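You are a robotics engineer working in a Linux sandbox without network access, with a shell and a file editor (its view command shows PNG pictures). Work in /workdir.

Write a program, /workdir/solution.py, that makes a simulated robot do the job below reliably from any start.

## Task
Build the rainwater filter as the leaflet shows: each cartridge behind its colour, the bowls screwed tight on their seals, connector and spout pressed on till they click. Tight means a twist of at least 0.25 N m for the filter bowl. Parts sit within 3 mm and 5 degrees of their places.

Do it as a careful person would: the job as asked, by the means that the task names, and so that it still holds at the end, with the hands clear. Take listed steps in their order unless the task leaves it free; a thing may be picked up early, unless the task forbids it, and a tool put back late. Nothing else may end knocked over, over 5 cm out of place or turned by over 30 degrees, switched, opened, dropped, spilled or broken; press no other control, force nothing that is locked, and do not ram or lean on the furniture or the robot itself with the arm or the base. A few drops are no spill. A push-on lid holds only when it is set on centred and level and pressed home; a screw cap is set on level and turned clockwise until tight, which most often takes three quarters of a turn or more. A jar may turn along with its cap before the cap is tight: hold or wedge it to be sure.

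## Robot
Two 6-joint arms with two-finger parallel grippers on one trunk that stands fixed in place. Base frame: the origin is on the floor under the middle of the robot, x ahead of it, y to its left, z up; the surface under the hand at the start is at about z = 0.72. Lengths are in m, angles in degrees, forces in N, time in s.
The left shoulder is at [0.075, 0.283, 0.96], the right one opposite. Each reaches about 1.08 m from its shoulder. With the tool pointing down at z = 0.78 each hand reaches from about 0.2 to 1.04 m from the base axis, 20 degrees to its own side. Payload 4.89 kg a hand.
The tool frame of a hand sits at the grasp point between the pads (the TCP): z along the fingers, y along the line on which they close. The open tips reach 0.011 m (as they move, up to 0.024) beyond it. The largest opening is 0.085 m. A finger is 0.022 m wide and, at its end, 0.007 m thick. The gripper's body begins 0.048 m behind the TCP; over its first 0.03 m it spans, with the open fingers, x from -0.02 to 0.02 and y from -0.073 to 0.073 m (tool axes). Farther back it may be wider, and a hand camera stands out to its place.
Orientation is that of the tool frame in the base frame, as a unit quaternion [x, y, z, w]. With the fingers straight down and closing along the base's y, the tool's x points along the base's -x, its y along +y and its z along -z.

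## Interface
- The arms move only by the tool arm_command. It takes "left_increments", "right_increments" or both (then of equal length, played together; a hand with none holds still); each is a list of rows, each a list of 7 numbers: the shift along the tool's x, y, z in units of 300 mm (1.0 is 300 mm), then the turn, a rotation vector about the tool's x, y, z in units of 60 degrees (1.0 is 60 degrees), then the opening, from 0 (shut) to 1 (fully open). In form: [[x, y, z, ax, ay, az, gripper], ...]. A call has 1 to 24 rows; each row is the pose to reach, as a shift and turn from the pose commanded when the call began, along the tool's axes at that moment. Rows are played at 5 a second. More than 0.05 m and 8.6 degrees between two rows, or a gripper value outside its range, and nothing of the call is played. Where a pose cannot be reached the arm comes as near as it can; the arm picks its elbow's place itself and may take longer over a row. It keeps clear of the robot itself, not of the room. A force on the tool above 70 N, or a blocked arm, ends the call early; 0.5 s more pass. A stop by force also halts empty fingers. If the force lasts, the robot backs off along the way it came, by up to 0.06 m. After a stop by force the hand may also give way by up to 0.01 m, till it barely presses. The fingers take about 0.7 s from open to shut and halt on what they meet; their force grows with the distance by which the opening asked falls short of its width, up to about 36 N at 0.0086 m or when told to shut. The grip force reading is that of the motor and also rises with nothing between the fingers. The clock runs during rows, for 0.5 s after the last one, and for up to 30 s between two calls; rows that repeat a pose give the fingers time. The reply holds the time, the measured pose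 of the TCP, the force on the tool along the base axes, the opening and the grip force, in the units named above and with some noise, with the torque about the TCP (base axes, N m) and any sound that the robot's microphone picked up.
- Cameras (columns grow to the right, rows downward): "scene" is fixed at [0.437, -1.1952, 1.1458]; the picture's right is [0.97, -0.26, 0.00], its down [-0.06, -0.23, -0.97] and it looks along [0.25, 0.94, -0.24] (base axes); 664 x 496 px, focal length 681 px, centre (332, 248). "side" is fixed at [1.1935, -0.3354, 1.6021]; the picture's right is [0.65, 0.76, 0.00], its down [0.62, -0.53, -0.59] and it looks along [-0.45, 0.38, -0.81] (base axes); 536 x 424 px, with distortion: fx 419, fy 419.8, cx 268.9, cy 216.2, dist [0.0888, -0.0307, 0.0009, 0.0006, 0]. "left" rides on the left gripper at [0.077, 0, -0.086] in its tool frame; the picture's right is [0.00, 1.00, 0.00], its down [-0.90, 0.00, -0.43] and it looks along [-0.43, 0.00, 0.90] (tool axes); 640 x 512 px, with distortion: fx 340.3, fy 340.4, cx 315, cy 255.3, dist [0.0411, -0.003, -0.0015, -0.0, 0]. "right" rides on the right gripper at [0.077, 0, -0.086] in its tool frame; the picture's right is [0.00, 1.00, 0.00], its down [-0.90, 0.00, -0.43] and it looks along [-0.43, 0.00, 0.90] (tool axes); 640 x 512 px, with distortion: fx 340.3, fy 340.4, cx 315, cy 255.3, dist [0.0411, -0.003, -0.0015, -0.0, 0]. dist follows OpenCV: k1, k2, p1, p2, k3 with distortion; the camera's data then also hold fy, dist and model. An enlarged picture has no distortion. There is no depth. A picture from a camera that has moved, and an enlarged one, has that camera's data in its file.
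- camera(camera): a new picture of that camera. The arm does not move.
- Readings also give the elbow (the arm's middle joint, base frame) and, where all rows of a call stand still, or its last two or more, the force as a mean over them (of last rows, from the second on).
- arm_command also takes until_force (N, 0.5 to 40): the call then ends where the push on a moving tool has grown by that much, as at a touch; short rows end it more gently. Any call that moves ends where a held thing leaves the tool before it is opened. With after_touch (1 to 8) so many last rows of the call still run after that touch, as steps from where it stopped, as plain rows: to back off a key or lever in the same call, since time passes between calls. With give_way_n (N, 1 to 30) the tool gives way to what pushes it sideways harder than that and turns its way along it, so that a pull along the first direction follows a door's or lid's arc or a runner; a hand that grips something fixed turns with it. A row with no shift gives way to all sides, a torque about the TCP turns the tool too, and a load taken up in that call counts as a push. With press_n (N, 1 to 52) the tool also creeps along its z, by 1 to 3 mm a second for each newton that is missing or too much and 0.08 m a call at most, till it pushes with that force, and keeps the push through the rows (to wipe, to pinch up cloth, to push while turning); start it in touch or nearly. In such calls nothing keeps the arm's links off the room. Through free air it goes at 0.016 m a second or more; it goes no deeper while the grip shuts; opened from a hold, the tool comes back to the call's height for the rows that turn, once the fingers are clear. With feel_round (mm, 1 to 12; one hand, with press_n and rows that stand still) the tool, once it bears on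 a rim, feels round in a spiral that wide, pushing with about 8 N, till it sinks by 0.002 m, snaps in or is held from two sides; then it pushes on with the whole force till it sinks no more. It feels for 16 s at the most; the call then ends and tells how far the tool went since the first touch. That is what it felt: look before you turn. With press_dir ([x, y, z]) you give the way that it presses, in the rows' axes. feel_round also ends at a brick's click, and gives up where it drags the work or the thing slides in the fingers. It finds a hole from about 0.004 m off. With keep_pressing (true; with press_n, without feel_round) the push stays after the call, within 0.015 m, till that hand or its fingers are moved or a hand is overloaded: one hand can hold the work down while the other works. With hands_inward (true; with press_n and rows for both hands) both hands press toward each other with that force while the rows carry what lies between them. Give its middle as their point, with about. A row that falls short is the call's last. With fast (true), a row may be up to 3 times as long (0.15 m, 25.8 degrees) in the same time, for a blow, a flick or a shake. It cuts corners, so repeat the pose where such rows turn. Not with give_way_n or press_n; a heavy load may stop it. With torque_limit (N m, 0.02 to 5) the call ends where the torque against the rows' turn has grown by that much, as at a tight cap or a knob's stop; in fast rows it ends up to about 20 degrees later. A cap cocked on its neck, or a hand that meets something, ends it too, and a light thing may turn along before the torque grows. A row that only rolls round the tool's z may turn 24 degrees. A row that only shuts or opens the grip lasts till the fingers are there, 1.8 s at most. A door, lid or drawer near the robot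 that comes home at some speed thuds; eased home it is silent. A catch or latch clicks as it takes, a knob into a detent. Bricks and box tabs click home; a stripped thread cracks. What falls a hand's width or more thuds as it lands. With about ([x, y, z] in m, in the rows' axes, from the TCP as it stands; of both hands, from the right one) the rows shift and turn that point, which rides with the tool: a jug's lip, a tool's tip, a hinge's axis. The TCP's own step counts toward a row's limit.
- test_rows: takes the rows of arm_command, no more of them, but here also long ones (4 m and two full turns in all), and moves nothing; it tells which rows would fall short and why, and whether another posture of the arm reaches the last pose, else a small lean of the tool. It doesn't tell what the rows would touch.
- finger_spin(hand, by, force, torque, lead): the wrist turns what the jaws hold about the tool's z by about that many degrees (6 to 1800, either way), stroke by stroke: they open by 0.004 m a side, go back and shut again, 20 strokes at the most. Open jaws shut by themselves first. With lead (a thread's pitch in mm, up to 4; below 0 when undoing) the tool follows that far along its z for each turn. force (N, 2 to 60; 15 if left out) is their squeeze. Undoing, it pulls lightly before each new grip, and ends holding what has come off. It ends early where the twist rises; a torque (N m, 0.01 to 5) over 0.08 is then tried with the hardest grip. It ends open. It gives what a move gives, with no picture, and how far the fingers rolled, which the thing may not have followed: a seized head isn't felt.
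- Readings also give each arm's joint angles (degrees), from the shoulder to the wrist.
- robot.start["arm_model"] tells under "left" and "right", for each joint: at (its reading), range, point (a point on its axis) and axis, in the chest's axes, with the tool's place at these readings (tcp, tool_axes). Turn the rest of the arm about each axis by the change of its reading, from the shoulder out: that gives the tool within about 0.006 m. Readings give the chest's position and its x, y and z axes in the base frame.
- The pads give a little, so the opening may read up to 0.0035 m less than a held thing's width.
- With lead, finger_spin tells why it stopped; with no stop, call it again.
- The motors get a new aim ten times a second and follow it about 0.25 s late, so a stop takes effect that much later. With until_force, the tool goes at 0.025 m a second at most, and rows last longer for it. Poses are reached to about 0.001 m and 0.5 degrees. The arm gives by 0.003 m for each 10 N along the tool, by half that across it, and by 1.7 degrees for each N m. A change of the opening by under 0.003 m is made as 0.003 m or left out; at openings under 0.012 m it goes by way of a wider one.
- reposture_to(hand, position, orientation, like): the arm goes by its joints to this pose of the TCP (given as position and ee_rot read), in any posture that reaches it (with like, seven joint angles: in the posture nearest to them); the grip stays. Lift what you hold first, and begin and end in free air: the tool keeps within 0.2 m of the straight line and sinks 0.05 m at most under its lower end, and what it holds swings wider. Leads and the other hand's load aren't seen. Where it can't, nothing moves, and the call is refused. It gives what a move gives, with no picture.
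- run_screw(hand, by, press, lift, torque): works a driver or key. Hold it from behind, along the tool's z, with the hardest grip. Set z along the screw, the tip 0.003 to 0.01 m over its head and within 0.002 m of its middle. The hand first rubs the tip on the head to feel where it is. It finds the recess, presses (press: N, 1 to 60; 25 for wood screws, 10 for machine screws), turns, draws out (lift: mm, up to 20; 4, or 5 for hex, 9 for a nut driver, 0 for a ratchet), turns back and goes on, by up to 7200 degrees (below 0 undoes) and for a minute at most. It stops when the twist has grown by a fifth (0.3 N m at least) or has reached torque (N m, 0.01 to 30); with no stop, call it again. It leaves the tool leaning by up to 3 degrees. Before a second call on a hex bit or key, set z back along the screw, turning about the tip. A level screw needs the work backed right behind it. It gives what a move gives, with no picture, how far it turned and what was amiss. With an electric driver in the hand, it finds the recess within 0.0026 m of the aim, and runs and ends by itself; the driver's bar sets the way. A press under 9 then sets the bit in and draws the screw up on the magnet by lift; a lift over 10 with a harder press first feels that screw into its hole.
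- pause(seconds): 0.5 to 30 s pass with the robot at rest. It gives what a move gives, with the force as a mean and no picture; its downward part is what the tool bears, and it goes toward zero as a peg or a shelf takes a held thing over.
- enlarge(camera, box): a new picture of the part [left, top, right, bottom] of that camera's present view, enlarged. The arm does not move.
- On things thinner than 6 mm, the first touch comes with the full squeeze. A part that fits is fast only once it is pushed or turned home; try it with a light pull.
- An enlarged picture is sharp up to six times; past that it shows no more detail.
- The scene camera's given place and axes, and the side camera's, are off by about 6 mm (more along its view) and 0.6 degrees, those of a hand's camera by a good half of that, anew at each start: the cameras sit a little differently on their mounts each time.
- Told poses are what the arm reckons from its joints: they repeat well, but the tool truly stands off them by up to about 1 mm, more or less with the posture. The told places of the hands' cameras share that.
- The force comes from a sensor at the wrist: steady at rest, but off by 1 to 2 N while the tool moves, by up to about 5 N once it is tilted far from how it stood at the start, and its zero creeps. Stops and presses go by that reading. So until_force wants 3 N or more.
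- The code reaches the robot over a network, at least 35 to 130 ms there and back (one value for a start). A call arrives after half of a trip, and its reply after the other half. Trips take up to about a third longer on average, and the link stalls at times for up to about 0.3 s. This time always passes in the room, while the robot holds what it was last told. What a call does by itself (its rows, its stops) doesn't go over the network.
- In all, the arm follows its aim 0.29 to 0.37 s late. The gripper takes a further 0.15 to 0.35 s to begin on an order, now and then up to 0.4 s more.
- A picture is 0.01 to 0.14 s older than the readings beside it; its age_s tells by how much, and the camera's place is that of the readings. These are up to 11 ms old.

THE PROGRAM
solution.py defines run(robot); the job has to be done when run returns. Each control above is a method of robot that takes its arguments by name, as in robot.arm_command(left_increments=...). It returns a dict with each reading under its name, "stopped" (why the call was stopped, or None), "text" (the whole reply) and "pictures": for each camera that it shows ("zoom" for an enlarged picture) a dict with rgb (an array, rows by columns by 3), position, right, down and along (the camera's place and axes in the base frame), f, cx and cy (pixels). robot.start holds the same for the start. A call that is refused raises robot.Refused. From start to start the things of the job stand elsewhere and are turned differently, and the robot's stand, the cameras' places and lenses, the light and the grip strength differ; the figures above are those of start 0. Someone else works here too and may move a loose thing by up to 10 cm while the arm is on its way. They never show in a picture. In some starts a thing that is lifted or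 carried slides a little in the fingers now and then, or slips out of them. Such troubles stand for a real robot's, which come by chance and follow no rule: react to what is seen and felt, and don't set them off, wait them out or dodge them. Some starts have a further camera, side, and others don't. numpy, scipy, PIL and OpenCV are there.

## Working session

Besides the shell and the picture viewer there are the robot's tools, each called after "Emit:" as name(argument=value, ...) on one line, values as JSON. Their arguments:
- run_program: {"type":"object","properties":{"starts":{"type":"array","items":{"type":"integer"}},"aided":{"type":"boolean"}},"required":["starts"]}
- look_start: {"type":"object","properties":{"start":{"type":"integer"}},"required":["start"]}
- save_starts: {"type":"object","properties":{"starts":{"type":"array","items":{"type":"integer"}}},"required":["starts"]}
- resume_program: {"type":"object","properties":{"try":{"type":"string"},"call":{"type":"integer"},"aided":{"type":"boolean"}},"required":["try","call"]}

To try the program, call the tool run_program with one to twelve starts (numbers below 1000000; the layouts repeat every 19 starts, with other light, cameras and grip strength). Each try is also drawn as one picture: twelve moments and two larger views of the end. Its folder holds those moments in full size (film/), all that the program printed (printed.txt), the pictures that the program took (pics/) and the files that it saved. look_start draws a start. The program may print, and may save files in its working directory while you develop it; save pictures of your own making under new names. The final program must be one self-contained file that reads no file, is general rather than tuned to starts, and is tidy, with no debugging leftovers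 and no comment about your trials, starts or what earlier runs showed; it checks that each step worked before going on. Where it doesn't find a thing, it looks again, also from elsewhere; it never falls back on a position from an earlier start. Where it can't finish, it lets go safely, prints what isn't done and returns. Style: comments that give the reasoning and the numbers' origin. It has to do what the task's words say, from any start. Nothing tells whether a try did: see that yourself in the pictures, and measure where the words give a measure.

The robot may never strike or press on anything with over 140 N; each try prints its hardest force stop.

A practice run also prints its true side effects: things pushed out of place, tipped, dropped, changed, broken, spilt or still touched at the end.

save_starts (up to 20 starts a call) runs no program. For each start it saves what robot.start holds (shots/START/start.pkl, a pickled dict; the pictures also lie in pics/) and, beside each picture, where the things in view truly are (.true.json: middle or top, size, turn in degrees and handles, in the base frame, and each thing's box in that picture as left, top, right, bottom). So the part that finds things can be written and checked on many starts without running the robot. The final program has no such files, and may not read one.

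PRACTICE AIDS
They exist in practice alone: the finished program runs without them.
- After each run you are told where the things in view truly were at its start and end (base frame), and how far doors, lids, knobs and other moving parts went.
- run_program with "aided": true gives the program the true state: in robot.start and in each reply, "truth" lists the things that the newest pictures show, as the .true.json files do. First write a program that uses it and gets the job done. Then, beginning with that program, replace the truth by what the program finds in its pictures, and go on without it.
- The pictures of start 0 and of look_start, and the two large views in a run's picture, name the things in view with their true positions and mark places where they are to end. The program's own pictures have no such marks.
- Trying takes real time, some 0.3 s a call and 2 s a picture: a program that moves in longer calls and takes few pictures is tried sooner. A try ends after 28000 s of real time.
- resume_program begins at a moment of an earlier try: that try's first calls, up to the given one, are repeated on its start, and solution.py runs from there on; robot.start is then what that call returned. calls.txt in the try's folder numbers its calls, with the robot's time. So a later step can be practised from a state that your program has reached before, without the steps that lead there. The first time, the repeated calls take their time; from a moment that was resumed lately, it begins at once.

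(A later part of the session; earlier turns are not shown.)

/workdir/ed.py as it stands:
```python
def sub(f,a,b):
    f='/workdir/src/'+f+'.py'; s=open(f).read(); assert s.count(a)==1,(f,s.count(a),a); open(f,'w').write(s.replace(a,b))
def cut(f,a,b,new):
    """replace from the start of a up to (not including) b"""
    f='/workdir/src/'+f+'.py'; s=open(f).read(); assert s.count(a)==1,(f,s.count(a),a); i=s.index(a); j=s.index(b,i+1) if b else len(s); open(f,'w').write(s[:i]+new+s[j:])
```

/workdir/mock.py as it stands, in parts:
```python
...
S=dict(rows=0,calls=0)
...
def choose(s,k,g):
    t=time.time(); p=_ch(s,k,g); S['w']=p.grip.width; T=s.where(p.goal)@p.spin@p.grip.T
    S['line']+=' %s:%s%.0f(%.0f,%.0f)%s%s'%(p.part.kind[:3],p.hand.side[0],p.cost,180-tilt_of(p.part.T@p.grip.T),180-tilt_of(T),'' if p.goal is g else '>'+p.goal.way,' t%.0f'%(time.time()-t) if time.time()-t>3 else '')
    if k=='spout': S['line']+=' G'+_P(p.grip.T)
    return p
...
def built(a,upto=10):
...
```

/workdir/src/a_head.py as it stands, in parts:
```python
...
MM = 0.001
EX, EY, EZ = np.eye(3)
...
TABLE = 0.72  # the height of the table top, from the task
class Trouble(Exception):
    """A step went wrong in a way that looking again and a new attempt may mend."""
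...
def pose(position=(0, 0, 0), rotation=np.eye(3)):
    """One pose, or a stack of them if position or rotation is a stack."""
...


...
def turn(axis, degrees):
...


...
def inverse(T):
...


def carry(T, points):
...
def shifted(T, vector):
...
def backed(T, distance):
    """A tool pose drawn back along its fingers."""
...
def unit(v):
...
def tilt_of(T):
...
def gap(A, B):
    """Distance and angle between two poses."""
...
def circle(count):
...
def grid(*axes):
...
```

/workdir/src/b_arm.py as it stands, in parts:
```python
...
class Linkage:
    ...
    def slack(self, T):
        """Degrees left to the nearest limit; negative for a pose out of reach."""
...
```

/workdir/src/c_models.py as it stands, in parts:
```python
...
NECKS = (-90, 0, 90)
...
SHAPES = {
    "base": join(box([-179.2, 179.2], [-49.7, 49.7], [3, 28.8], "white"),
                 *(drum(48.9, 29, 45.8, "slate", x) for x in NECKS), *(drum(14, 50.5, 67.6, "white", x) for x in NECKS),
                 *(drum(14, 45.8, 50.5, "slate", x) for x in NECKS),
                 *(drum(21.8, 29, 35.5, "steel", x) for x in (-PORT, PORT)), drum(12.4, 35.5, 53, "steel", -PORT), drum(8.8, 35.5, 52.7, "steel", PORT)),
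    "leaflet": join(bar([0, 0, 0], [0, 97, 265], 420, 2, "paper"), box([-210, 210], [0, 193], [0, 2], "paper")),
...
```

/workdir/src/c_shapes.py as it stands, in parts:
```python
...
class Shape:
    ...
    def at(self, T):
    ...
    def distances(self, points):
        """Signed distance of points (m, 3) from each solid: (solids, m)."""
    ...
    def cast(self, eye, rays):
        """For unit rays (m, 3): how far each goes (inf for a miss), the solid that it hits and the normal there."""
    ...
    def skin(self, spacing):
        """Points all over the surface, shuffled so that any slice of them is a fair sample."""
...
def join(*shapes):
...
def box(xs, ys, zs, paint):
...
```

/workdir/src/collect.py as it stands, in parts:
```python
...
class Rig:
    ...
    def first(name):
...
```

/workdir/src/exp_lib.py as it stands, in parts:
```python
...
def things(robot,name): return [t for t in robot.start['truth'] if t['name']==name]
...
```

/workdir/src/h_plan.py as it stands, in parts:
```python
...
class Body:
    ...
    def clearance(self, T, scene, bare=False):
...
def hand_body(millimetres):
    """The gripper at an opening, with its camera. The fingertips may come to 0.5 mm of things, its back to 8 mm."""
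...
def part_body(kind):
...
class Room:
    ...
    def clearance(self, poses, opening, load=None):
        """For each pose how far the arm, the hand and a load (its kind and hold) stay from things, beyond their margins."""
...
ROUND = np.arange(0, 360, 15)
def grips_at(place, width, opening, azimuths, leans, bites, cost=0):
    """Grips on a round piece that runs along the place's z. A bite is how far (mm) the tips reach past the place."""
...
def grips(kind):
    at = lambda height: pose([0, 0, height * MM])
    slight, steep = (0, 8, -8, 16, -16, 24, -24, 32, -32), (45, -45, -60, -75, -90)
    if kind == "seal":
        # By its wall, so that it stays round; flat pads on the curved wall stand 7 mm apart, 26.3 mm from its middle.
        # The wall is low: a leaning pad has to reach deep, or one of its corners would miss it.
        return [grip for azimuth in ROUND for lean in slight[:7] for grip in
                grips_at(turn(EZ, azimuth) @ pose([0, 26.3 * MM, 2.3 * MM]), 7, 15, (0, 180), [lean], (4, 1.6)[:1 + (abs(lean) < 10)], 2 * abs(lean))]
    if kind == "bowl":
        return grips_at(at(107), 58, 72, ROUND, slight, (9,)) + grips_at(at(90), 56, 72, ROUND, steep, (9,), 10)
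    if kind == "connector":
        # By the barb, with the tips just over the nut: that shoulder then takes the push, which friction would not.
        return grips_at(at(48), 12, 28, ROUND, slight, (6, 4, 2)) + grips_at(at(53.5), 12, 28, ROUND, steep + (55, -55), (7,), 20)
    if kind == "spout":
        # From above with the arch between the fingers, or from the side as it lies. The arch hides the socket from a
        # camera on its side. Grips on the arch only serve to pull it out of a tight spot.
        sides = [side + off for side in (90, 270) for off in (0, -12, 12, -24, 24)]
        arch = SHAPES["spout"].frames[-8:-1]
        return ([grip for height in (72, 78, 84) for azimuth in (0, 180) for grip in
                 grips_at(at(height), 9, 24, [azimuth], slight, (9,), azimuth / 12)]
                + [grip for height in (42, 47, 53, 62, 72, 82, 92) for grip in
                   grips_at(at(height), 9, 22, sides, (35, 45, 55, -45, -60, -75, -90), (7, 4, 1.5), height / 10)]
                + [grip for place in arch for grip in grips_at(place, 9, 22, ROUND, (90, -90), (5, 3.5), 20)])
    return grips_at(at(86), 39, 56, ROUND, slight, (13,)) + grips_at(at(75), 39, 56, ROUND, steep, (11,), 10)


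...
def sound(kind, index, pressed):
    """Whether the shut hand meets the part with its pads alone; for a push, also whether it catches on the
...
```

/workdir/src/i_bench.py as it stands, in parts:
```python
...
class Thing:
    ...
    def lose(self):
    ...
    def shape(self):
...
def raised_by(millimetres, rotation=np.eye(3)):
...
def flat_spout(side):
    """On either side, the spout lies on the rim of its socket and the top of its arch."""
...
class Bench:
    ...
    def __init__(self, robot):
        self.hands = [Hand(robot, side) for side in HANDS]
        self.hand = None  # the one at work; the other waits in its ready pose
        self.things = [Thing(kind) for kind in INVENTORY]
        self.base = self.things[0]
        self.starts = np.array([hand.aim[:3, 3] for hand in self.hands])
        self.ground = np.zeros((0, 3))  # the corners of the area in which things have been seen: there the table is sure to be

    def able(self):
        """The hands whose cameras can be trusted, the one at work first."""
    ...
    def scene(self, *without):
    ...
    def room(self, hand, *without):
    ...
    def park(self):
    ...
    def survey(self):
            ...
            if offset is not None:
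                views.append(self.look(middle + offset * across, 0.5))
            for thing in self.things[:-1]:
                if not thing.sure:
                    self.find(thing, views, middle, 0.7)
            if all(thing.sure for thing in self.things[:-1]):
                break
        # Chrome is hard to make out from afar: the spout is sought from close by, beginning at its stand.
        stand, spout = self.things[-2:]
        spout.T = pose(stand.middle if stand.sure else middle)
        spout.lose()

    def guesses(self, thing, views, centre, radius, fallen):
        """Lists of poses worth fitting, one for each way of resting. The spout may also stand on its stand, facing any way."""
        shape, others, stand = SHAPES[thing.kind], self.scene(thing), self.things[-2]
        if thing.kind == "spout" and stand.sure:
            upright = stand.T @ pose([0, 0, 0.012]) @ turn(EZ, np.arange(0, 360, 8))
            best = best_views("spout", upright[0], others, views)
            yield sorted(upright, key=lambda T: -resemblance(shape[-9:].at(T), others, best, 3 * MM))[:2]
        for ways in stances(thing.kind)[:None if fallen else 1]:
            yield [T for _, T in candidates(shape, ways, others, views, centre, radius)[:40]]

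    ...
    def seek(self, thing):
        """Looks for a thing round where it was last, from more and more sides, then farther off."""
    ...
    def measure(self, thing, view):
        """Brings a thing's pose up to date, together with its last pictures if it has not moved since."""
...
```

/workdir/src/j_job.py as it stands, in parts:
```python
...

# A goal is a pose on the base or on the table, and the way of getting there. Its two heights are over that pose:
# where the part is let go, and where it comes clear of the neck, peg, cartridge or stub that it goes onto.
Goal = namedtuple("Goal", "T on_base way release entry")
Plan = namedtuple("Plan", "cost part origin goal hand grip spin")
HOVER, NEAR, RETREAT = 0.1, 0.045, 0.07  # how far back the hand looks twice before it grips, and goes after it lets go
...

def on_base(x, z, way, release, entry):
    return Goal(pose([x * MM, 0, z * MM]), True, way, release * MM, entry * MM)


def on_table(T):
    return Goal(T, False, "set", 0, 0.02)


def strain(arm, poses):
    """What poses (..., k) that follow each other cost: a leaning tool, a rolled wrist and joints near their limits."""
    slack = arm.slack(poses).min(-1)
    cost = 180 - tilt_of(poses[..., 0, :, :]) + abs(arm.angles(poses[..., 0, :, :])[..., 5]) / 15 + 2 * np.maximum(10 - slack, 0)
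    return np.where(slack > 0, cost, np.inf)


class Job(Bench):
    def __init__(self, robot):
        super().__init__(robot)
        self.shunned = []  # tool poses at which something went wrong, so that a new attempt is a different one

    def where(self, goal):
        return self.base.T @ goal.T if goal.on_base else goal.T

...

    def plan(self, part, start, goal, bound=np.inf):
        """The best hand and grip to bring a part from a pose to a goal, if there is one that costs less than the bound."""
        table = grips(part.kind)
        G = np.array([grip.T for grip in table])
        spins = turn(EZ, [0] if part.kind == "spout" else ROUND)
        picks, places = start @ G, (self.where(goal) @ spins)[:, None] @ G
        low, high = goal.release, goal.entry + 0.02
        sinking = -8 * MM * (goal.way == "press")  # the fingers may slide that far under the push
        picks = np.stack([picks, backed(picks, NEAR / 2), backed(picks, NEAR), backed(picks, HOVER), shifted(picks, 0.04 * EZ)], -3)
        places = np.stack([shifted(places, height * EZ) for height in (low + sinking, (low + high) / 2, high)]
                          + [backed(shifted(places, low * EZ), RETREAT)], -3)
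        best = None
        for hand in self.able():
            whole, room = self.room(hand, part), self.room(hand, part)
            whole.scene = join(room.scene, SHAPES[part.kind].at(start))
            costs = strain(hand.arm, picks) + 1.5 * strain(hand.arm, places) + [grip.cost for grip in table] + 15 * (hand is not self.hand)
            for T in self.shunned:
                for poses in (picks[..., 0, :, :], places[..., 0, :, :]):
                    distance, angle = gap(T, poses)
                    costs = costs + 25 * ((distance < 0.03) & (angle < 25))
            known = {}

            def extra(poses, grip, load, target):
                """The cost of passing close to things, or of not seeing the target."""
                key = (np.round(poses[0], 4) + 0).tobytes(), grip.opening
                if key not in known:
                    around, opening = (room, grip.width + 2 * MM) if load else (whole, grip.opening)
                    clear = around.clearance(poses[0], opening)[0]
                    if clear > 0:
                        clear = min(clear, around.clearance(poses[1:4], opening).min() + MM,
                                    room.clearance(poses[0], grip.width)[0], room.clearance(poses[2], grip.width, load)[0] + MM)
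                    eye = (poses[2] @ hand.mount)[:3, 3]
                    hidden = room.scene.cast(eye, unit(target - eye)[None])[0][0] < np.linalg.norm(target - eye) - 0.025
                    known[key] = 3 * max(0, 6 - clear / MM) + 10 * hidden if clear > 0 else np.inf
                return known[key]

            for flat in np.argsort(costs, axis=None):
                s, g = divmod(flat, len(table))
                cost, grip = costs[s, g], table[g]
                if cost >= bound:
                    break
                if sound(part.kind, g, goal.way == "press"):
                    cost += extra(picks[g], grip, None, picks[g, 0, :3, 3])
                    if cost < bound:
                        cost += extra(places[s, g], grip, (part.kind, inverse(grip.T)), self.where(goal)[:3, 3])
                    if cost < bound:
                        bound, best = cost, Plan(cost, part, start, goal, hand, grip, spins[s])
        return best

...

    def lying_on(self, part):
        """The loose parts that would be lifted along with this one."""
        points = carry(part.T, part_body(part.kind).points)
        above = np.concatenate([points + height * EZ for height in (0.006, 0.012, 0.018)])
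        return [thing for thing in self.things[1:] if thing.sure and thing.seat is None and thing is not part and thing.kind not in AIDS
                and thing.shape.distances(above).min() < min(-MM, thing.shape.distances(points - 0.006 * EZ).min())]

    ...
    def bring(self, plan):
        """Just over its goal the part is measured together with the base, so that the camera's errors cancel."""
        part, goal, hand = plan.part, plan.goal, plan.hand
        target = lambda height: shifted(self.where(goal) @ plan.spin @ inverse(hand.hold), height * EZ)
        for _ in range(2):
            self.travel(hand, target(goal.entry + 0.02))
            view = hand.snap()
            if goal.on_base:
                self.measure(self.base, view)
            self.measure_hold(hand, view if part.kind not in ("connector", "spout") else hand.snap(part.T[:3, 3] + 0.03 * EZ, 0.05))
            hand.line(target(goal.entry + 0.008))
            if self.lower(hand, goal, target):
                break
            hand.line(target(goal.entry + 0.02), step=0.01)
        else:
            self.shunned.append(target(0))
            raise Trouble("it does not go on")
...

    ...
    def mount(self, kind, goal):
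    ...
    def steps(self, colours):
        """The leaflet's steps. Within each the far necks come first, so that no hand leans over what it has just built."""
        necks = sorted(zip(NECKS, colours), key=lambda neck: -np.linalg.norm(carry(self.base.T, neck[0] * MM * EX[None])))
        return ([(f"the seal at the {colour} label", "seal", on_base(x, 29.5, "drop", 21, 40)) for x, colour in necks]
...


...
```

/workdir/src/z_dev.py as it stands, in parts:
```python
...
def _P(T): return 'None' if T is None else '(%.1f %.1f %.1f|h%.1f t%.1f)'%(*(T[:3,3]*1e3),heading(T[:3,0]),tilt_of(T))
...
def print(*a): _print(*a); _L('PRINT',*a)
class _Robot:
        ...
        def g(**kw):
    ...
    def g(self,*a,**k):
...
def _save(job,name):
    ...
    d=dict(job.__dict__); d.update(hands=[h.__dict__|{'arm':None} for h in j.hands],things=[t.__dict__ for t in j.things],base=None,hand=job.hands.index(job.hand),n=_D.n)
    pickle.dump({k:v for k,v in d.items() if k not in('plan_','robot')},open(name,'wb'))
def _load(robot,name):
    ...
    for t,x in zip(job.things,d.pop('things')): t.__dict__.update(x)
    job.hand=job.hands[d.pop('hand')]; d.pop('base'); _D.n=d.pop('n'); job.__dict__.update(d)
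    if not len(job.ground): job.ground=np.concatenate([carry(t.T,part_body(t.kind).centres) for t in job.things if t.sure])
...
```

```bash
cd /workdir; python3 mock.py 207 201 190 203 193
```

```text
spout: no hand can bring it there
spout: missed
spout: missed
207 17  sea:r33(0,0) sea:r38(0,0) sea:r38(0,0) whi:r40(16,16) blu:r1(0,0) bla:l16(0,0) bow:l51(16,16) [l16/120] bow:l11(0,0) [l0/330] bow:l12(0,0) [l0/330] con:r190(45,45) FAIL the spout could not be fitted rows 960 cpu 43
201 11  sea:r43(0,0) sea:r38(0,0) sea:r38(0,0) whi:l16(0,0) blu:l3(0,0) bla:l2(0,0) bow:l11(0,0) [l0/330] bow:l11(0,0) [l0/330] bow:l11(0,0) [l0/330] con:r42(8,8)>set con:l127(32,32) spo:r89(19,19) G(18.5 -5.2 145.8|h0.0 t161.3) rows 1200 cpu 10
190 0  sea:r38(0,0) sea:r38(0,0) sea:r38(0,0) whi:l35(8,8) blu:l2(0,0) bla:l1(0,0) bow:l38(8,8) [r0/330] bow:l26(0,0) [l0/330] bow:l12(0,0) [l0/330] con:r68(8,8) spo:r204(42,60) G(-4.3 20.0 53.8|h-78.0 t120.0) rows 1117 cpu 9
203 13  sea:r38(0,0) sea:r38(0,0) sea:r38(0,0) whi:l35(8,8) blu:l1(0,0) bla:l0(0,0) bow:l31(8,8) [l8/168] bow:l11(0,0) [l0/330] bow:l11(0,0) [l0/330] con:r183(45,45) spo:r84(22,13)>set t15 G(-4.9 -23.1 47.0|h78.0 t90.0) spo:r174(49,45) G(-0.0 -16.7 58.7|h-90.0 t135.0) rows 1153 cpu 23
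193 3  sea:r42(0,0) sea:r38(0,0) sea:r37(0,0) bla:l15(0,0) blu:l0(0,0) whi:l1(0,0) bow:l31(8,8) [l0/330] bow:l11(0,0) [l0/330] bow:l12(0,0) [l0/330] con:r23(0,0) spo:r108(17,24)>set t4 G(9.6 21.6 47.0|h-114.0 t90.0) spo:r132(24,24)>set t4 G(9.6 21.6 47.0|h-114.0 t90.0) spo:r132(24,24)>set t4 G(9.6 21.6 47.0|h-114.0 t90.0) FAIL the spout could not be fitted rows 1284 cpu 18
```

```bash
cd /workdir; cat > /tmp/m5.py <<'E'
import sys; A=sys.argv[1:]; sys.argv=sys.argv[:1]; __name__='x'
exec(open('/workdir/mock.py').read())
from collections import Counter
ims=[]
for a in A:
    job,steps=built(a); goal=steps[-1][2]; part=job.things[-1]; table=grips('spout'); G=np.array([g.T for g in table])
    print(a,_P(part.T),'z',part.T[:3,2].round(2))
    for hand in job.hands:
        whole=job.room(hand); picks=part.T@G; ok=(hand.arm.slack(picks)>0)&(hand.arm.slack(backed(picks,HOVER))>0)&(tilt_of(picks)>130)
        C=Counter(); rows=[]
        for i in np.flatnonzero(ok):
            b=hand_body(round(table[i].opening/MM)); c={t.kind:b.clearance(picks[i],t.shape) for t in job.things if t.sure}
            c['table']=b.clearance(picks[i],box([-2000, 2000], [-2000, 2000], [600, TABLE / MM], "wood")); w=whole.clearance(picks[i],table[i].opening)[0]
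            k=min(c,key=c.get); k=k if c[k]<w+1e-6 else 'arm'; C[k]+=1; rows.append((round(w*1e3,1),k,sound('spout',i,False),_P(table[i].T),round(180-tilt_of(picks[i]))))
        print(hand.side,C); [print('   ',r) for r in sorted(rows,reverse=True)[:4]]
    im=np.full((500,500,3),255,np.uint8); c=part.T[:3,3]
    for t in job.things:
        if t.sure:
            for p in t.shape.skin(0.003 if t.kind!='leaflet' else 0.01): cv2.circle(im,(int(250-(p[1]-c[1])*1200),int(250-(p[0]-c[0])*1200)),0,(int(min(255,(p[2]-0.72)*3000)),0,200*(t is part)),1)
    ims.append(im)
cv2.imwrite('/workdir/v/a.png',np.hstack(ims))
E
python3 /tmp/m5.py 194 196 207 193
```

```text
194 (891.9 349.3 733.6|h-91.2 t94.1) z [ 1.  -0.  -0.1]
left Counter({'table': 51, 'arm': 12, 'leaflet': 1})
    (np.float64(-3.8), 'table', np.False_, '(31.8 -20.9 121.3|h0.0 t75.3)', 11)
    (np.float64(-3.8), 'table', np.False_, '(31.8 -20.9 121.3|h-180.0 t75.3)', 11)
    (np.float64(-4.0), 'table', np.False_, '(23.4 -20.9 121.3|h0.0 t75.3)', 12)
    (np.float64(-4.0), 'table', np.False_, '(23.4 -20.9 121.3|h-180.0 t75.3)', 12)
right Counter()
196 (828.0 -186.4 733.5|h36.5 t94.6) z [ 0.6 -0.8 -0.1]
left Counter()
right Counter({'table': 209, 'stand': 108, 'arm': 8, 'spout': 1})
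    (np.float64(0.6), 'table', np.False_, '(54.1 21.6 105.5|h180.0 t90.0)', 5)
    (np.float64(0.6), 'table', np.False_, '(54.1 21.6 105.5|h-0.0 t90.0)', 5)
    (np.float64(-0.2), 'stand', True, '(-9.6 21.6 47.0|h-66.0 t90.0)', 25)
    (np.float64(-0.2), 'stand', True, '(-4.9 23.1 92.0|h-78.0 t90.0)', 13)
207 (958.8 -269.1 729.9|h-176.3 t86.2) z [-0.1  1.   0.1]
left Counter({'arm': 24})
    (np.float64(-14.8), 'arm', np.False_, '(48.7 18.7 131.7|h180.0 t114.6)', 28)
    (np.float64(-14.8), 'arm', np.False_, '(48.7 18.7 131.7|h-0.0 t114.6)', 28)
    (np.float64(-15.7), 'arm', np.False_, '(59.1 18.7 121.3|h-0.0 t106.1)', 29)
    (np.float64(-15.9), 'arm', np.False_, '(48.2 17.4 131.1|h180.0 t114.6)', 28)
right Counter({'stand': 205, 'arm': 80, 'table': 20, 'spout': 18})
    (np.float64(3.7), 'spout', np.False_, '(59.1 18.7 121.3|h-0.0 t106.1)', 29)
    (np.float64(3.3), 'spout', np.False_, '(45.8 20.9 127.4|h180.0 t102.4)', 13)
    (np.float64(3.3), 'spout', np.False_, '(45.8 20.9 127.4|h-0.0 t102.4)', 13)
    (np.float64(3.3), 'spout', np.False_, '(34.0 20.9 132.2|h-0.0 t104.7)', 12)
193 (940.1 -335.3 729.3|h-178.1 t89.0) z [-0.  1.  0.]
left Counter({'arm': 8})
    (np.float64(-55.4), 'arm', True, '(51.1 15.3 135.4|h180.0 t126.0)', 41)
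    (np.float64(-55.4), 'arm', True, '(51.1 15.3 135.4|h-0.0 t126.0)', 41)
    (np.float64(-56.2), 'arm', np.False_, '(50.6 14.2 134.6|h180.0 t126.0)', 41)
    (np.float64(-56.2), 'arm', np.False_, '(50.6 14.2 134.6|h-0.0 t126.0)', 41)
right Counter({'stand': 189, 'table': 76, 'spout': 14})
    (np.float64(6.2), 'stand', True, '(4.9 23.1 53.0|h-102.0 t90.0)', 5)
    (np.float64(4.4), 'table', True, '(4.7 22.3 59.1|h-102.0 t105.0)', 15)
    (np.float64(4.3), 'table', True, '(4.4 20.7 53.0|h-102.0 t90.0)', 5)
    (np.float64(3.1), 'table', True, '(9.6 21.6 53.0|h-114.0 t90.0)', 17)
```

View /workdir/v/a.png

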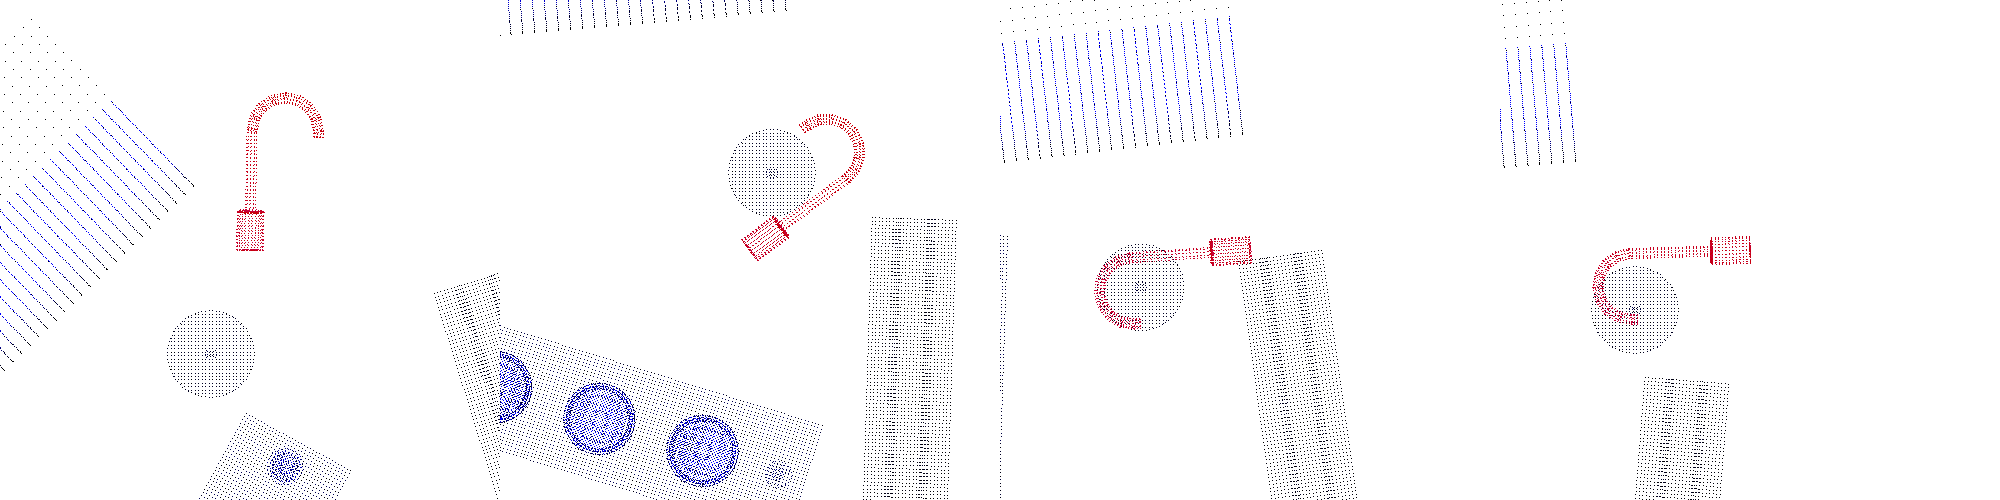

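```bash
cd /workdir; cat > /tmp/e.py <<'E'
from ed import *
sub('h_plan','''        # camera on its side. Grips on the arch only serve to pull it out of a tight spot.''','''        # camera on its side. Grips on the arch or the socket only serve to pull it out of a tight spot.''')
sub('h_plan','''(35, 45, 55, -45, -60, -75, -90), (7, 4, 1.5), height / 10)]''','''(35, 45, 55, 75, 90, *steep[1:]), (7, 4, 1.5), height / 10)]''')
sub('h_plan','''                + [grip for place in arch''','''                + grips_at(at(16), 22, 36, sides, (75, 90, -75, -90), (7, 4), 20)
                + [grip for place in arch''')
cut('j_job','    def plan(self, part, start, goal','    def lying_on','''    def plan(self, part, start, goal, bound=np.inf):
        """The best hand and grip to bring a part from a pose to a goal, if there is one that costs less than the bound."""
        table = grips(part.kind)
        G = np.array([grip.T for grip in table])
        spins = turn(EZ, [0] if part.kind == "spout" else ROUND)
        picks, places = start @ G, (self.where(goal) @ spins)[:, None] @ G
        low, high = goal.release, goal.entry + 0.02
        sinking = -8 * MM * (goal.way == "press")  # the fingers may slide that far under the push
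        picks = np.stack([picks, backed(picks, NEAR / 2), backed(picks, NEAR), backed(picks, HOVER), shifted(picks, 0.04 * EZ)], -3)
        places = np.stack([shifted(places, height * EZ) for height in (low + sinking, (low + high) / 2, high)]
                          + [backed(shifted(places, low * EZ), RETREAT)], -3)
        best = None
        for hand in self.able():
            whole, room = self.room(hand, part), self.room(hand, part)
            whole.scene = join(room.scene, SHAPES[part.kind].at(start))
            costs = strain(hand.arm, picks) + 1.5 * strain(hand.arm, places) + [grip.cost for grip in table] + 15 * (hand is not self.hand)
            for T in self.shunned:
                for poses in (picks[..., 0, :, :], places[..., 0, :, :]):
                    distance, angle = gap(T, poses)
                    costs = costs + 25 * ((distance < 0.03) & (angle < 25))

            def crowding(poses, grip, load, target):
                """The cost of passing close to things, or of not seeing the target."""
                around, opening = (room, grip.width + 2 * MM) if load else (whole, grip.opening)
                clear = around.clearance(poses[0], opening)[0]
                if clear > 0:
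                    clear = min(clear, around.clearance(poses[1:4], opening).min() + MM,
                                room.clearance(poses[0], grip.width)[0], room.clearance(poses[2], grip.width, load)[0] + MM)
                eye = (poses[2] @ hand.mount)[:3, 3]
                hidden = room.scene.cast(eye, unit(target - eye)[None])[0][0] < np.linalg.norm(target - eye) - 0.025
                return 3 * max(0, 6 - clear / MM) + 10 * hidden if clear > 0 else np.inf

            for flat in np.argsort(costs, axis=None):
                s, g = divmod(flat, len(table))
                cost, grip = costs[s, g], table[g]
                if cost >= bound:
                    break
                if not sound(part.kind, g, goal.way == "press"):
                    continue
                ends = {(hand.side, part, grip.opening, bool(load), (poses[:2].round(4) + 0).tobytes()): (poses, grip, load, target)
                        for poses, load, target in ((picks[g], None, picks[g, 0, :3, 3]),
                                                    (places[s, g], (part.kind, inverse(grip.T)), self.where(goal)[:3, 3]))}
                for key in sorted(ends, key=lambda key: key not in self.crowded):
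                    if cost < bound and key not in self.crowded:
                        self.crowded[key] = crowding(*ends[key])
                    cost += self.crowded.get(key, 0)
                if cost < bound:
                    bound, best = cost, Plan(cost, part, start, goal, hand, grip, spins[s])
        return best

    def clearings(self, part, stance, headings):
        """Free places on the table for a part, 0.1 m apart, those nearest to it first."""
        ground, others = np.r_[self.ground, self.starts], self.scene(part)
        edges = ConvexHull(ground[:, :2]).equations
        spots = grid(*(np.arange(low, high, 0.04) for low, high in zip(ground.min(0)[:2], ground.max(0)[:2])), [0])
        poses = (pose(spots)[:, None] @ turn(EZ, headings) @ stance).reshape(-1, 4, 4)
        points, free = part_body(part.kind).centres, np.zeros((0, 4, 4))
        for T in sorted(poses, key=lambda T: np.linalg.norm(T[:3, 3] - part.T[:3, 3])):
            placed, (distance, angle) = carry(T, points), gap(T, free)
            if (not ((distance < 0.1) & (angle < 20)).any() and (placed[:, :2] @ edges[:, :2].T + edges[:, 2]).max() < 0
                    and others.distances(placed).min() > 0.025):
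                free = np.r_[free, T[None]]
                yield on_table(T)

    def waysides(self, part):
        """Where a part can be put in order to take a better hold of it, or to have it out of the way."""
        if part.kind != "spout":
            return itertools.islice(self.clearings(part, raised_by(0), [0]), 16)
        stance = flat_spout(np.sign(part.T[2, 1])) if tilt_of(part.T) > 45 else raised_by(0)
        return itertools.islice(self.clearings(part, stance, ROUND[::2]), 160)

    def choose(self, kind, goal):
        """The next move toward a goal: straight there if that can be done, else by way of another place."""
        parts = [thing for thing in self.things if thing.kind == kind and thing.seat is None]
        if not any(part.sure for part in parts):
            self.seek(parts[0])
        parts = [part for part in parts if part.sure]
        self.crowded, best, bound = {}, None, np.inf
        for part in parts:
            if not self.lying_on(part):
                best = self.plan(part, part.T, goal, best.cost if best else np.inf) or best
        if best:
            return best
        for part in parts:
            for burden in self.lying_on(part):
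                if best := next(filter(None, (self.plan(burden, burden.T, stop) for stop in self.waysides(burden))), None):
                    return best
            # The spout can also stand on its outlet, not yet pressed, while the hand changes its grip.
            turned = [goal._replace(T=goal.T @ turn(EZ, angle), way="slide") for angle in range(-120, 121, 20) if kind == "spout"]
            waysides = list(self.waysides(part))
            for stop in turned + waysides:
                second = self.plan(part, shifted(self.where(stop), stop.release * EZ), goal, bound)
                if first := second and self.plan(part, part.T, stop, bound - second.cost):
                    best, bound = first, first.cost + second.cost
            # Failing that, any move that gets it into the open is a step forward.
            if best := best or next(filter(None, (self.plan(part, part.T, stop) for stop in waysides)), None):
                return best
        for part in parts:
            part.lose()  # perhaps it was seen wrongly
        raise Trouble("no hand can bring it there")

''')
sub('j_job','''so that a new attempt is a different one
''','''so that a new attempt is a different one
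        self.crowded = {}  # costs of poses that have been worked out for the move being planned
''')
E
PYTHONPATH=. python3 /tmp/e.py; cat > /tmp/m6.py <<'E'
import sys; A=sys.argv[1:]; sys.argv=sys.argv[:1]; __name__='x'
exec(open('/workdir/mock.py').read())
for a in A:
    job,steps=built(a,9); t=time.time()
    for x in job.things: x.clicked=False
    try:
        for name,kind,goal in steps[9:]: job.mount(kind,goal)
        job.park()
    except Trouble as e: S['line']+=' FAIL %s'%e
    print(a,int(a)%19,S['line'],'cpu %.0f'%(time.time()-t),flush=True)
E
(python3 /tmp/m6.py 190 193 194 196 197 198 > /tmp/mk/a.txt 2>&1 &) ; python3 /tmp/m6.py 199 201 202 203 204 205 207; sleep 30; cat /tmp/mk/a.txt
```

```text
199 9  con:r7(0,0) spo:r78(19,19) G(18.5 -5.2 145.8|h0.0 t161.3) cpu 1
201 11  con:r6(0,0)>set t4 con:l23(0,0) spo:r89(19,19) G(18.5 -5.2 145.8|h0.0 t161.3) cpu 5
202 12  con:l24(0,0) spo:l66(8,13)>set t44 G(4.9 -23.1 47.0|h-78.0 t90.0) spo:l151(39,55) G(-0.0 -19.4 60.6|h-90.0 t125.0) cpu 45
203 13  con:r168(45,45) spo:r60(11,4)>set t35 G(-0.0 -20.8 16.0|h-90.0 t90.0) spo:r165(49,45) G(-0.0 -16.7 58.7|h-90.0 t135.0) cpu 36
204 14  con:r8(0,0) spo:r33(5,4)>set t18 G(0.0 23.6 53.0|h90.0 t90.0) spo:r185(49,45) G(0.0 16.7 58.7|h90.0 t135.0) cpu 18
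205 15  con:r26(8,8) spo:r51(10,4)>set t22 G(0.0 20.8 16.0|h90.0 t90.0) spo:l174(39,55) G(0.0 19.4 60.6|h90.0 t125.0) cpu 22
207 17  con:r175(45,45) spo:r67(4,4)>set t27 G(0.0 20.8 16.0|h90.0 t90.0) spo:r157(39,55) G(0.0 19.4 60.6|h90.0 t125.0) cpu 27
190 0  con:r53(8,8) spo:r204(42,60) G(-4.3 20.0 53.8|h-78.0 t120.0) cpu 1
193 3  con:r8(0,0) spo:r74(5,13)>set t12 G(4.3 20.4 16.0|h78.0 t90.0) spo:r78(13,13)>set t11 G(4.3 20.4 16.0|h78.0 t90.0) spo:r78(13,13)>set t11 G(4.3 20.4 16.0|h78.0 t90.0) FAIL the spout could not be fitted cpu 35
194 4  con:l10(0,0) spo:l36(5,4)>set t40 G(-0.0 -20.8 16.0|h-90.0 t90.0) spo:l180(49,45) G(-0.0 -16.7 58.7|h-90.0 t135.0) cpu 40
spout: no hand can bring it there
spout: missed
spout: missed
196 6  con:r36(8,8) FAIL the spout could not be fitted cpu 24
197 7  con:r7(0,0) spo:r42(4,4)>set t9 G(0.0 23.6 82.0|h-90.0 t90.0) spo:r24(4,4)>set t10 G(0.0 23.6 53.0|h-90.0 t90.0) spo:r24(4,4)>set t10 G(0.0 23.6 53.0|h-90.0 t90.0) FAIL the spout could not be fitted cpu 29
198 8  con:r7(0,0) spo:r27(5,4)>set t28 G(0.0 23.6 53.0|h90.0 t90.0) spo:l169(39,55) G(0.0 19.4 60.6|h90.0 t125.0) cpu 29
```

```bash
cd /workdir; cat > /tmp/m7.py <<'E'
import sys; A=sys.argv[1:]; sys.argv=sys.argv[:1]; __name__='x'
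exec(open('/workdir/mock.py').read())
from collections import Counter
for a in A:
    job,steps=built(a); goal=steps[-1][2]; part=job.things[-1]; table=grips('spout'); G=np.array([g.T for g in table])
    print(a,_P(part.T),'side',np.sign(part.T[2,1]))
    for hand in job.hands:
      room=job.room(hand,part)
      for ang in (0,-40,40,-80,80):
        pl=job.where(goal)@turn(EZ,ang)@G; ok=(hand.arm.slack(pl)>0)&(hand.arm.slack(backed(pl,RETREAT))>0)&(hand.arm.slack(shifted(pl,0.04*EZ))>0)
        C=Counter(); good=Counter()
        for i in np.flatnonzero(ok):
            if not sound('spout',i,ang==0): continue
            b=hand_body(11); c={t.kind:b.clearance(pl[i],t.shape) for t in job.things if t.sure and t is not part}
            c['table']=b.clearance(pl[i],box([-2000, 2000], [-2000, 2000], [600, TABLE / MM], "wood")); w=room.clearance(pl[i],0.011)[0]
            k=min(c,key=c.get); k=k if c[k]<w+1e-6 else 'arm'
            if w>0: good[(int(np.sign(round(G[i,1,2],1))),round(180-tilt_of(G[i]),-1))]+=1
            else: C[k]+=1
        print(hand.side,ang,dict(C),'good',{(a,int(b)):n for (a,b),n in good.items()})
E
python3 /tmp/m7.py 193 197; python3 /tmp/m5.py 196
```

```text
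193 (940.1 -335.3 729.3|h-178.1 t89.0) side 1.0
left 0 {'arm': 64} good {(-1, 60): 6, (-1, 50): 4, (-1, 70): 2, (-1, 40): 4, (1, 40): 6}
left -40 {'arm': 420, 'black cartridge': 74} good {(-1, 60): 8, (-1, 40): 4, (0, 30): 4, (1, 40): 8, (1, 50): 3, (1, 20): 4, (1, 30): 4}
left 40 {'arm': 480, 'black cartridge': 124} good {(-1, 60): 3, (1, 60): 4, (-1, 40): 8, (0, 30): 4, (-1, 50): 5, (-1, 30): 8, (-1, 20): 4}
left -80 {'arm': 500, 'blue cartridge': 30, 'black cartridge': 81} good {(0, 60): 4, (1, 40): 12, (1, 20): 4, (1, 30): 8, (1, 50): 6}
left 80 {'arm': 446, 'black cartridge': 114, 'blue cartridge': 30} good {(-1, 40): 16, (-1, 50): 6, (-1, 30): 8, (-1, 20): 8, (-1, 70): 2, (-1, 60): 8}
right 0 {'arm': 100} good {(1, 40): 41, (1, 50): 18, (1, 60): 21, (1, 70): 2, (1, 30): 4}
right -40 {'black cartridge': 89, 'arm': 503} good {(1, 70): 14, (1, 50): 8, (1, 60): 6, (1, 40): 12, (1, 20): 4, (1, 30): 8}
right 40 {'arm': 83, 'black cartridge': 14} good {(1, 40): 63, (1, 50): 21, (1, 60): 25, (1, 70): 2, (-1, 40): 4, (0, 30): 2}
right -80 {'arm': 432, 'blue cartridge': 30, 'black cartridge': 118} good {(0, 30): 10, (1, 30): 8, (1, 50): 6, (1, 20): 4, (1, 40): 8, (0, 60): 4, (1, 60): 8, (1, 70): 2, (1, 80): 6}
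right 80 {'arm': 398, 'black cartridge': 95, 'blue cartridge': 30} good {(0, 60): 4, (1, 60): 4, (-1, 40): 8, (0, 30): 4, (-1, 50): 2, (-1, 30): 4}
197 (873.4 -233.6 733.0|h2.6 t94.1) side 1.0
left 0 {'arm': 10} good {(-1, 70): 1, (-1, 60): 1, (-1, 40): 2}
left -40 {'arm': 10} good {(-1, 60): 4}
left 40 {'arm': 242, 'black cartridge': 82} good {(-1, 40): 2, (-1, 50): 3}
left -80 {'arm': 128, 'black cartridge': 24, 'blue cartridge': 7} good {(1, 40): 4}
left 80 {'arm': 170, 'black cartridge': 59, 'blue cartridge': 3} good {(-1, 50): 6, (-1, 40): 4, (-1, 70): 2, (-1, 60): 4, (-1, 80): 2}
right 0 {'arm': 69} good {(1, 40): 18, (1, 50): 10, (1, 60): 13, (1, 70): 1, (-1, 40): 8, (1, 20): 2, (1, 30): 2}
right -40 {'arm': 528, 'black cartridge': 117} good {(1, 50): 8, (1, 60): 2, (0, 30): 4, (1, 40): 8, (1, 20): 4, (1, 30): 8}
right 40 {'arm': 319, 'black cartridge': 85} good {(0, 10): 4, (1, 60): 8, (-1, 40): 8, (0, 30): 4, (1, 40): 8, (-1, 50): 3, (-1, 30): 4, (-1, 20): 4}
right -80 {'arm': 461, 'blue cartridge': 30, 'black cartridge': 100} good {(1, 40): 12, (1, 20): 8, (1, 30): 8, (1, 50): 6, (1, 60): 8, (1, 70): 2}
right 80 {'arm': 527, 'black cartridge': 88, 'blue cartridge': 30} good {(0, 60): 4, (-1, 40): 8, (0, 30): 4, (-1, 50): 6, (-1, 30): 8, (-1, 20): 4}
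196 (828.0 -186.4 733.5|h36.5 t94.6) z [ 0.6 -0.8 -0.1]
left Counter()
right Counter({'table': 267, 'stand': 214, 'arm': 8, 'spout': 2})
    (np.float64(0.6), 'table', np.False_, '(54.1 21.6 105.5|h180.0 t90.0)', 5)
    (np.float64(0.6), 'table', np.False_, '(54.1 21.6 105.5|h-0.0 t90.0)', 5)
    (np.float64(-0.1), 'stand', True, '(-4.3 20.4 16.0|h102.0 t90.0)', 13)
    (np.float64(-0.1), 'stand', True, '(-4.3 20.4 16.0|h-78.0 t90.0)', 13)
```

```bash
cd /workdir; cat > /tmp/e.py <<'E'
from ed import *
sub('h_plan','''grips_at(place, 9, 22, ROUND, (90, -90), (5, 3.5), 20)])''','''grips_at(place, 11, 22, ROUND[::6], (90, -90), (5, 3.5), 30)])''')
sub('h_plan','''                + grips_at(at(16), 22''','''                + [grip for height in (53, 72, 92) for grip in grips_at(at(height), 9, 15, sides, (90, -90), (4, 1.5), 20)]
                + grips_at(at(16), 22''')
sub('j_job','''# A goal is a pose on the base or on the table, and''','''# A goal is a pose on a thing or on the table, and''')
sub('j_job','"T on_base way release entry"','"T on way release entry"')
cut('j_job','def on_base(','def strain','''def on_table(T):
    return Goal(T, None, "set", 0, 0.02)


''')
sub('j_job','return self.base.T @ goal.T if goal.on_base else goal.T','return goal.on.T @ goal.T if goal.on else goal.T')
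sub('j_job','''            if goal.on_base:
                self.measure(self.base, view)''','''            if goal.on:
                self.measure(goal.on, view)''')
sub('j_job','''            # The spout can also stand on its outlet, not yet pressed, while the hand changes its grip.
            turned = [goal._replace(T=goal.T @ turn(EZ, angle), way="slide") for angle in range(-120, 121, 20) if kind == "spout"]
''','''            # While the hand changes its grip the spout can also stand on its stand, or on its outlet, not yet pressed.
            pegs = [Goal(pose(0.012 * EZ), self.stand, "slide", 0, 0.018), goal._replace(way="slide")]
            turned = [peg._replace(T=peg.T @ turn(EZ, angle)) for peg in pegs for angle in ROUND[::2] if kind == "spout" and peg.on.sure]
''')
sub('j_job','''        necks = sorted(zip(NECKS''','''        def on_base(x, z, way, release, entry):
            return Goal(pose([x * MM, 0, z * MM]), self.base, way, release * MM, entry * MM)

        necks = sorted(zip(NECKS''')
sub('i_bench','self.base = self.things[0]','self.base, self.stand = self.things[0], self.things[-2]')
sub('i_bench','''        stand, spout = self.things[-2:]
        spout.T = pose(stand.middle if stand.sure else middle)
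''','''        spout = self.things[-1]
        spout.T = pose(self.stand.middle if self.stand.sure else middle)
''')
sub('i_bench','shape, others, stand = SHAPES[thing.kind], self.scene(thing), self.things[-2]','shape, others, stand = SHAPES[thing.kind], self.scene(thing), self.stand')
sub('z_dev',"d.pop('base');","d.pop('base'); d.pop('stand',0);")
sub('z_dev',"not in('plan_','robot')","not in('crowded','robot')")
E
PYTHONPATH=. python3 /tmp/e.py; sed -i "s/'>'+p.goal.way/'>'+(p.goal.on.kind if p.goal.on else 'set')/" mock.py
(python3 /tmp/m6.py 193 194 196 197 198 > /tmp/mk/a.txt 2>&1 &) ; python3 /tmp/m6.py 202 203 204 205 207; sleep 30; cat /tmp/mk/a.txt
```

```text
202 12  con:l24(0,0) spo:l66(8,13)>set t45 G(4.9 -23.1 47.0|h-78.0 t90.0) spo:l151(39,55) G(-0.0 -19.4 60.6|h-90.0 t125.0) cpu 46
203 13  con:r168(45,45) spo:r60(11,4)>set t34 G(-0.0 -20.8 16.0|h-90.0 t90.0) spo:r165(49,45) G(-0.0 -16.7 58.7|h-90.0 t135.0) cpu 35
204 14  con:r8(0,0) spo:r33(5,4)>set t15 G(0.0 23.6 53.0|h90.0 t90.0) spo:r185(49,45) G(0.0 16.7 58.7|h90.0 t135.0) cpu 16
205 15  con:r26(8,8) spo:r51(10,4)>set t19 G(0.0 20.8 16.0|h90.0 t90.0) spo:l174(39,55) G(0.0 19.4 60.6|h90.0 t125.0) cpu 20
207 17  con:r175(45,45) spo:r67(4,4)>set t21 G(0.0 20.8 16.0|h90.0 t90.0) spo:r157(39,55) G(0.0 19.4 60.6|h90.0 t125.0) cpu 22
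193 3  con:r8(0,0) spo:r163(34,55)>stand t14 G(4.0 18.9 55.6|h78.0 t125.0) spo:r119(35,35) G(2.2 -10.2 61.9|h-78.0 t145.0) cpu 15
194 4  con:l10(0,0) spo:l36(5,4)>set t36 G(-0.0 -20.8 16.0|h-90.0 t90.0) spo:l180(49,45) G(-0.0 -16.7 58.7|h-90.0 t135.0) cpu 37
196 6  con:r36(8,8) spo:r65(5,4)>set t18 G(0.0 23.6 92.0|h-90.0 t90.0) spo:r179(34,60) G(0.0 18.3 57.6|h-90.0 t120.0) FAIL there is no clear way cpu 19
197 7  con:r7(0,0) spo:r42(4,4)>set t8 G(0.0 23.6 82.0|h-90.0 t90.0) spo:r24(4,4)>set t8 G(0.0 23.6 53.0|h-90.0 t90.0) spo:r24(4,4)>set t8 G(0.0 23.6 53.0|h-90.0 t90.0) FAIL the spout could not be fitted cpu 24
198 8  con:r7(0,0) spo:r27(5,4)>set t24 G(0.0 23.6 53.0|h90.0 t90.0) spo:l169(39,55) G(0.0 19.4 60.6|h90.0 t125.0) cpu 25
```

```bash
cd /workdir; cat > /tmp/m8.py <<'E'
import sys; A=sys.argv[1:]; sys.argv=sys.argv[:1]; __name__='x'
exec(open('/workdir/mock.py').read())
for a in A:
    job,steps=built(a); goal=steps[-1][2]; part=job.things[-1]; print(a,_P(job.stand.T),_P(part.T))
    f=lambda p: '-' if p is None else '%s%.0f'%(p.hand.side[0],p.cost)
    for peg in [Goal(pose(0.012 * EZ), job.stand, "slide", 0, 0.018), goal._replace(way="slide")]:
        st=[peg._replace(T=peg.T @ turn(EZ, x)) for x in ROUND[::2]]
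        print('  ',[f(job.plan(part,part.T,s))+'/'+f(job.plan(part,shifted(job.where(s),s.release*EZ),goal)) for s in st])
E
python3 /tmp/m8.py 197 194 196 204 205 207 198 203 202 190
```

```text
197 (922.9 -265.9 720.0|h0.0 t0.0) (873.4 -233.6 733.0|h2.6 t94.1)
   ['-/r145', '-/-', '-/-', '-/-', '-/-', '-/-', '-/-', '-/-', '-/-', '-/r139', '-/r141', '-/r144']
   ['-/r159', '-/-', '-/-', '-/-', '-/-', '-/-', '-/-', '-/-', '-/-', '-/-', '-/-', '-/-']
194 (805.2 381.9 720.0|h0.0 t0.0) (891.9 349.3 733.6|h-91.2 t94.1)
   ['-/l126', '-/l225', '-/-', '-/-', '-/-', '-/-', '-/l123', '-/l118', '-/l125', '-/-', '-/l127', '-/l125']
   ['-/l123', '-/l125', '-/l147', '-/-', '-/-', '-/-', '-/l227', '-/l221', '-/-', '-/-', '-/-', '-/r124']
196 (892.4 -204.7 720.0|h0.0 t0.0) (828.0 -186.4 733.5|h36.5 t94.6)
   ['-/r114', '-/r126', '-/r124', '-/r126', '-/r121', '-/r124', '-/r113', '-/r110', '-/r111', '-/r107', '-/r109', '-/r111']
   ['-/r110', '-/r108', '-/r110', '-/r113', '-/r115', '-/r116', '-/r156', '-/r121', '-/r122', '-/r125', '-/r127', '-/r125']
204 (838.6 -149.5 720.0|h0.0 t0.0) (838.9 -242.4 734.8|h31.9 t94.8)
   ['r206/r114', '-/r127', '-/r124', '-/r130', 'r181/r121', 'r187/r123', 'r172/r113', '-/r111', '-/r138', '-/r107', '-/r109', '-/r111']
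   ['-/r110', '-/r108', '-/r110', '-/r113', '-/r115', 'r215/r116', 'r161/r156', 'r160/r121', 'r170/r122', 'r182/r124', 'r170/r127', 'r187/r125']
205 (770.5 -81.6 720.0|h0.0 t0.0) (756.4 -42.8 747.5|h5.3 t99.5)
   ['-/r163', '-/r165', 'r159/l132', 'r156/l139', 'r155/l133', 'r159/l136', 'r163/-', 'r167/r174', '-/r159', '-/r157', '-/r157', '-/r159']
   ['-/l140', '-/-', '-/-', '-/-', '-/-', 'r182/-', 'r168/-', '-/-', '-/-', '-/-', '-/-', '-/-']
207 (927.7 -178.1 720.0|h0.0 t0.0) (958.8 -269.1 729.9|h-176.3 t86.2)
   ['-/r140', '-/-', '-/r142', '-/r112', '-/r112', '-/r114', '-/r109', '-/r123', '-/r112', '-/r117', '-/r119', '-/r122']
   ['-/r117', '-/r123', '-/r120', '-/r118', '-/r118', '-/r120', '-/r155', '-/r118', '-/r116', '-/r114', '-/r111', '-/r112']
198 (889.1 -200.7 720.0|h0.0 t0.0) (821.6 -327.8 734.6|h57.8 t94.6)
   ['-/-', '-/-', '-/-', '-/l146', '-/-', '-/-', '-/-', '-/-', '-/-', '-/-', '-/-', '-/-']
   ['-/l133', '-/l197', '-/-', '-/-', '-/-', '-/-', '-/-', '-/-', '-/-', '-/-', '-/-', '-/l133']
203 (888.1 -198.7 720.0|h0.0 t0.0) (855.2 -282.4 733.7|h10.2 t95.1)
   ['-/r125', '-/r149', '-/r114', '-/r111', '-/r111', '-/r113', '-/r109', '-/r113', '-/r119', '-/r118', '-/r120', '-/r122']
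   ['-/r116', 'r208/r124', '-/r121', '-/r119', '-/r118', '-/r121', '-/r156', '-/r118', '-/r116', '-/r113', '-/r111', '-/r111']
202 (804.7 382.8 720.0|h0.0 t0.0) (877.8 315.5 732.5|h164.6 t96.0)
   ['-/l117', '-/l126', '-/l143', '-/l153', '-/-', '-/l151', '-/l110', '-/l107', '-/l111', '-/-', '-/l112', '-/l115']
   ['-/l115', '-/l115', '-/l118', '-/l119', '-/l134', '-/l134', '-/l156', '-/l129', '-/l126', '-/l124', '-/l122', '-/l121']
190 (910.1 -157.0 720.0|h0.0 t0.0) (867.5 -134.6 748.1|h20.7 t101.0)
   ['-/r126', '-/-', 'r162/r150', 'r160/r110', 'r163/r109', 'r167/r111', 'r184/r113', '-/r127', '-/r114', '-/r119', '-/r121', '-/r124']
   ['r185/r113', '-/r126', '-/r124', '-/r121', '-/r119', '-/r121', '-/l170', 'r171/r117', 'r168/r115', 'r163/r113', 'r161/r110', 'r162/r108']
```

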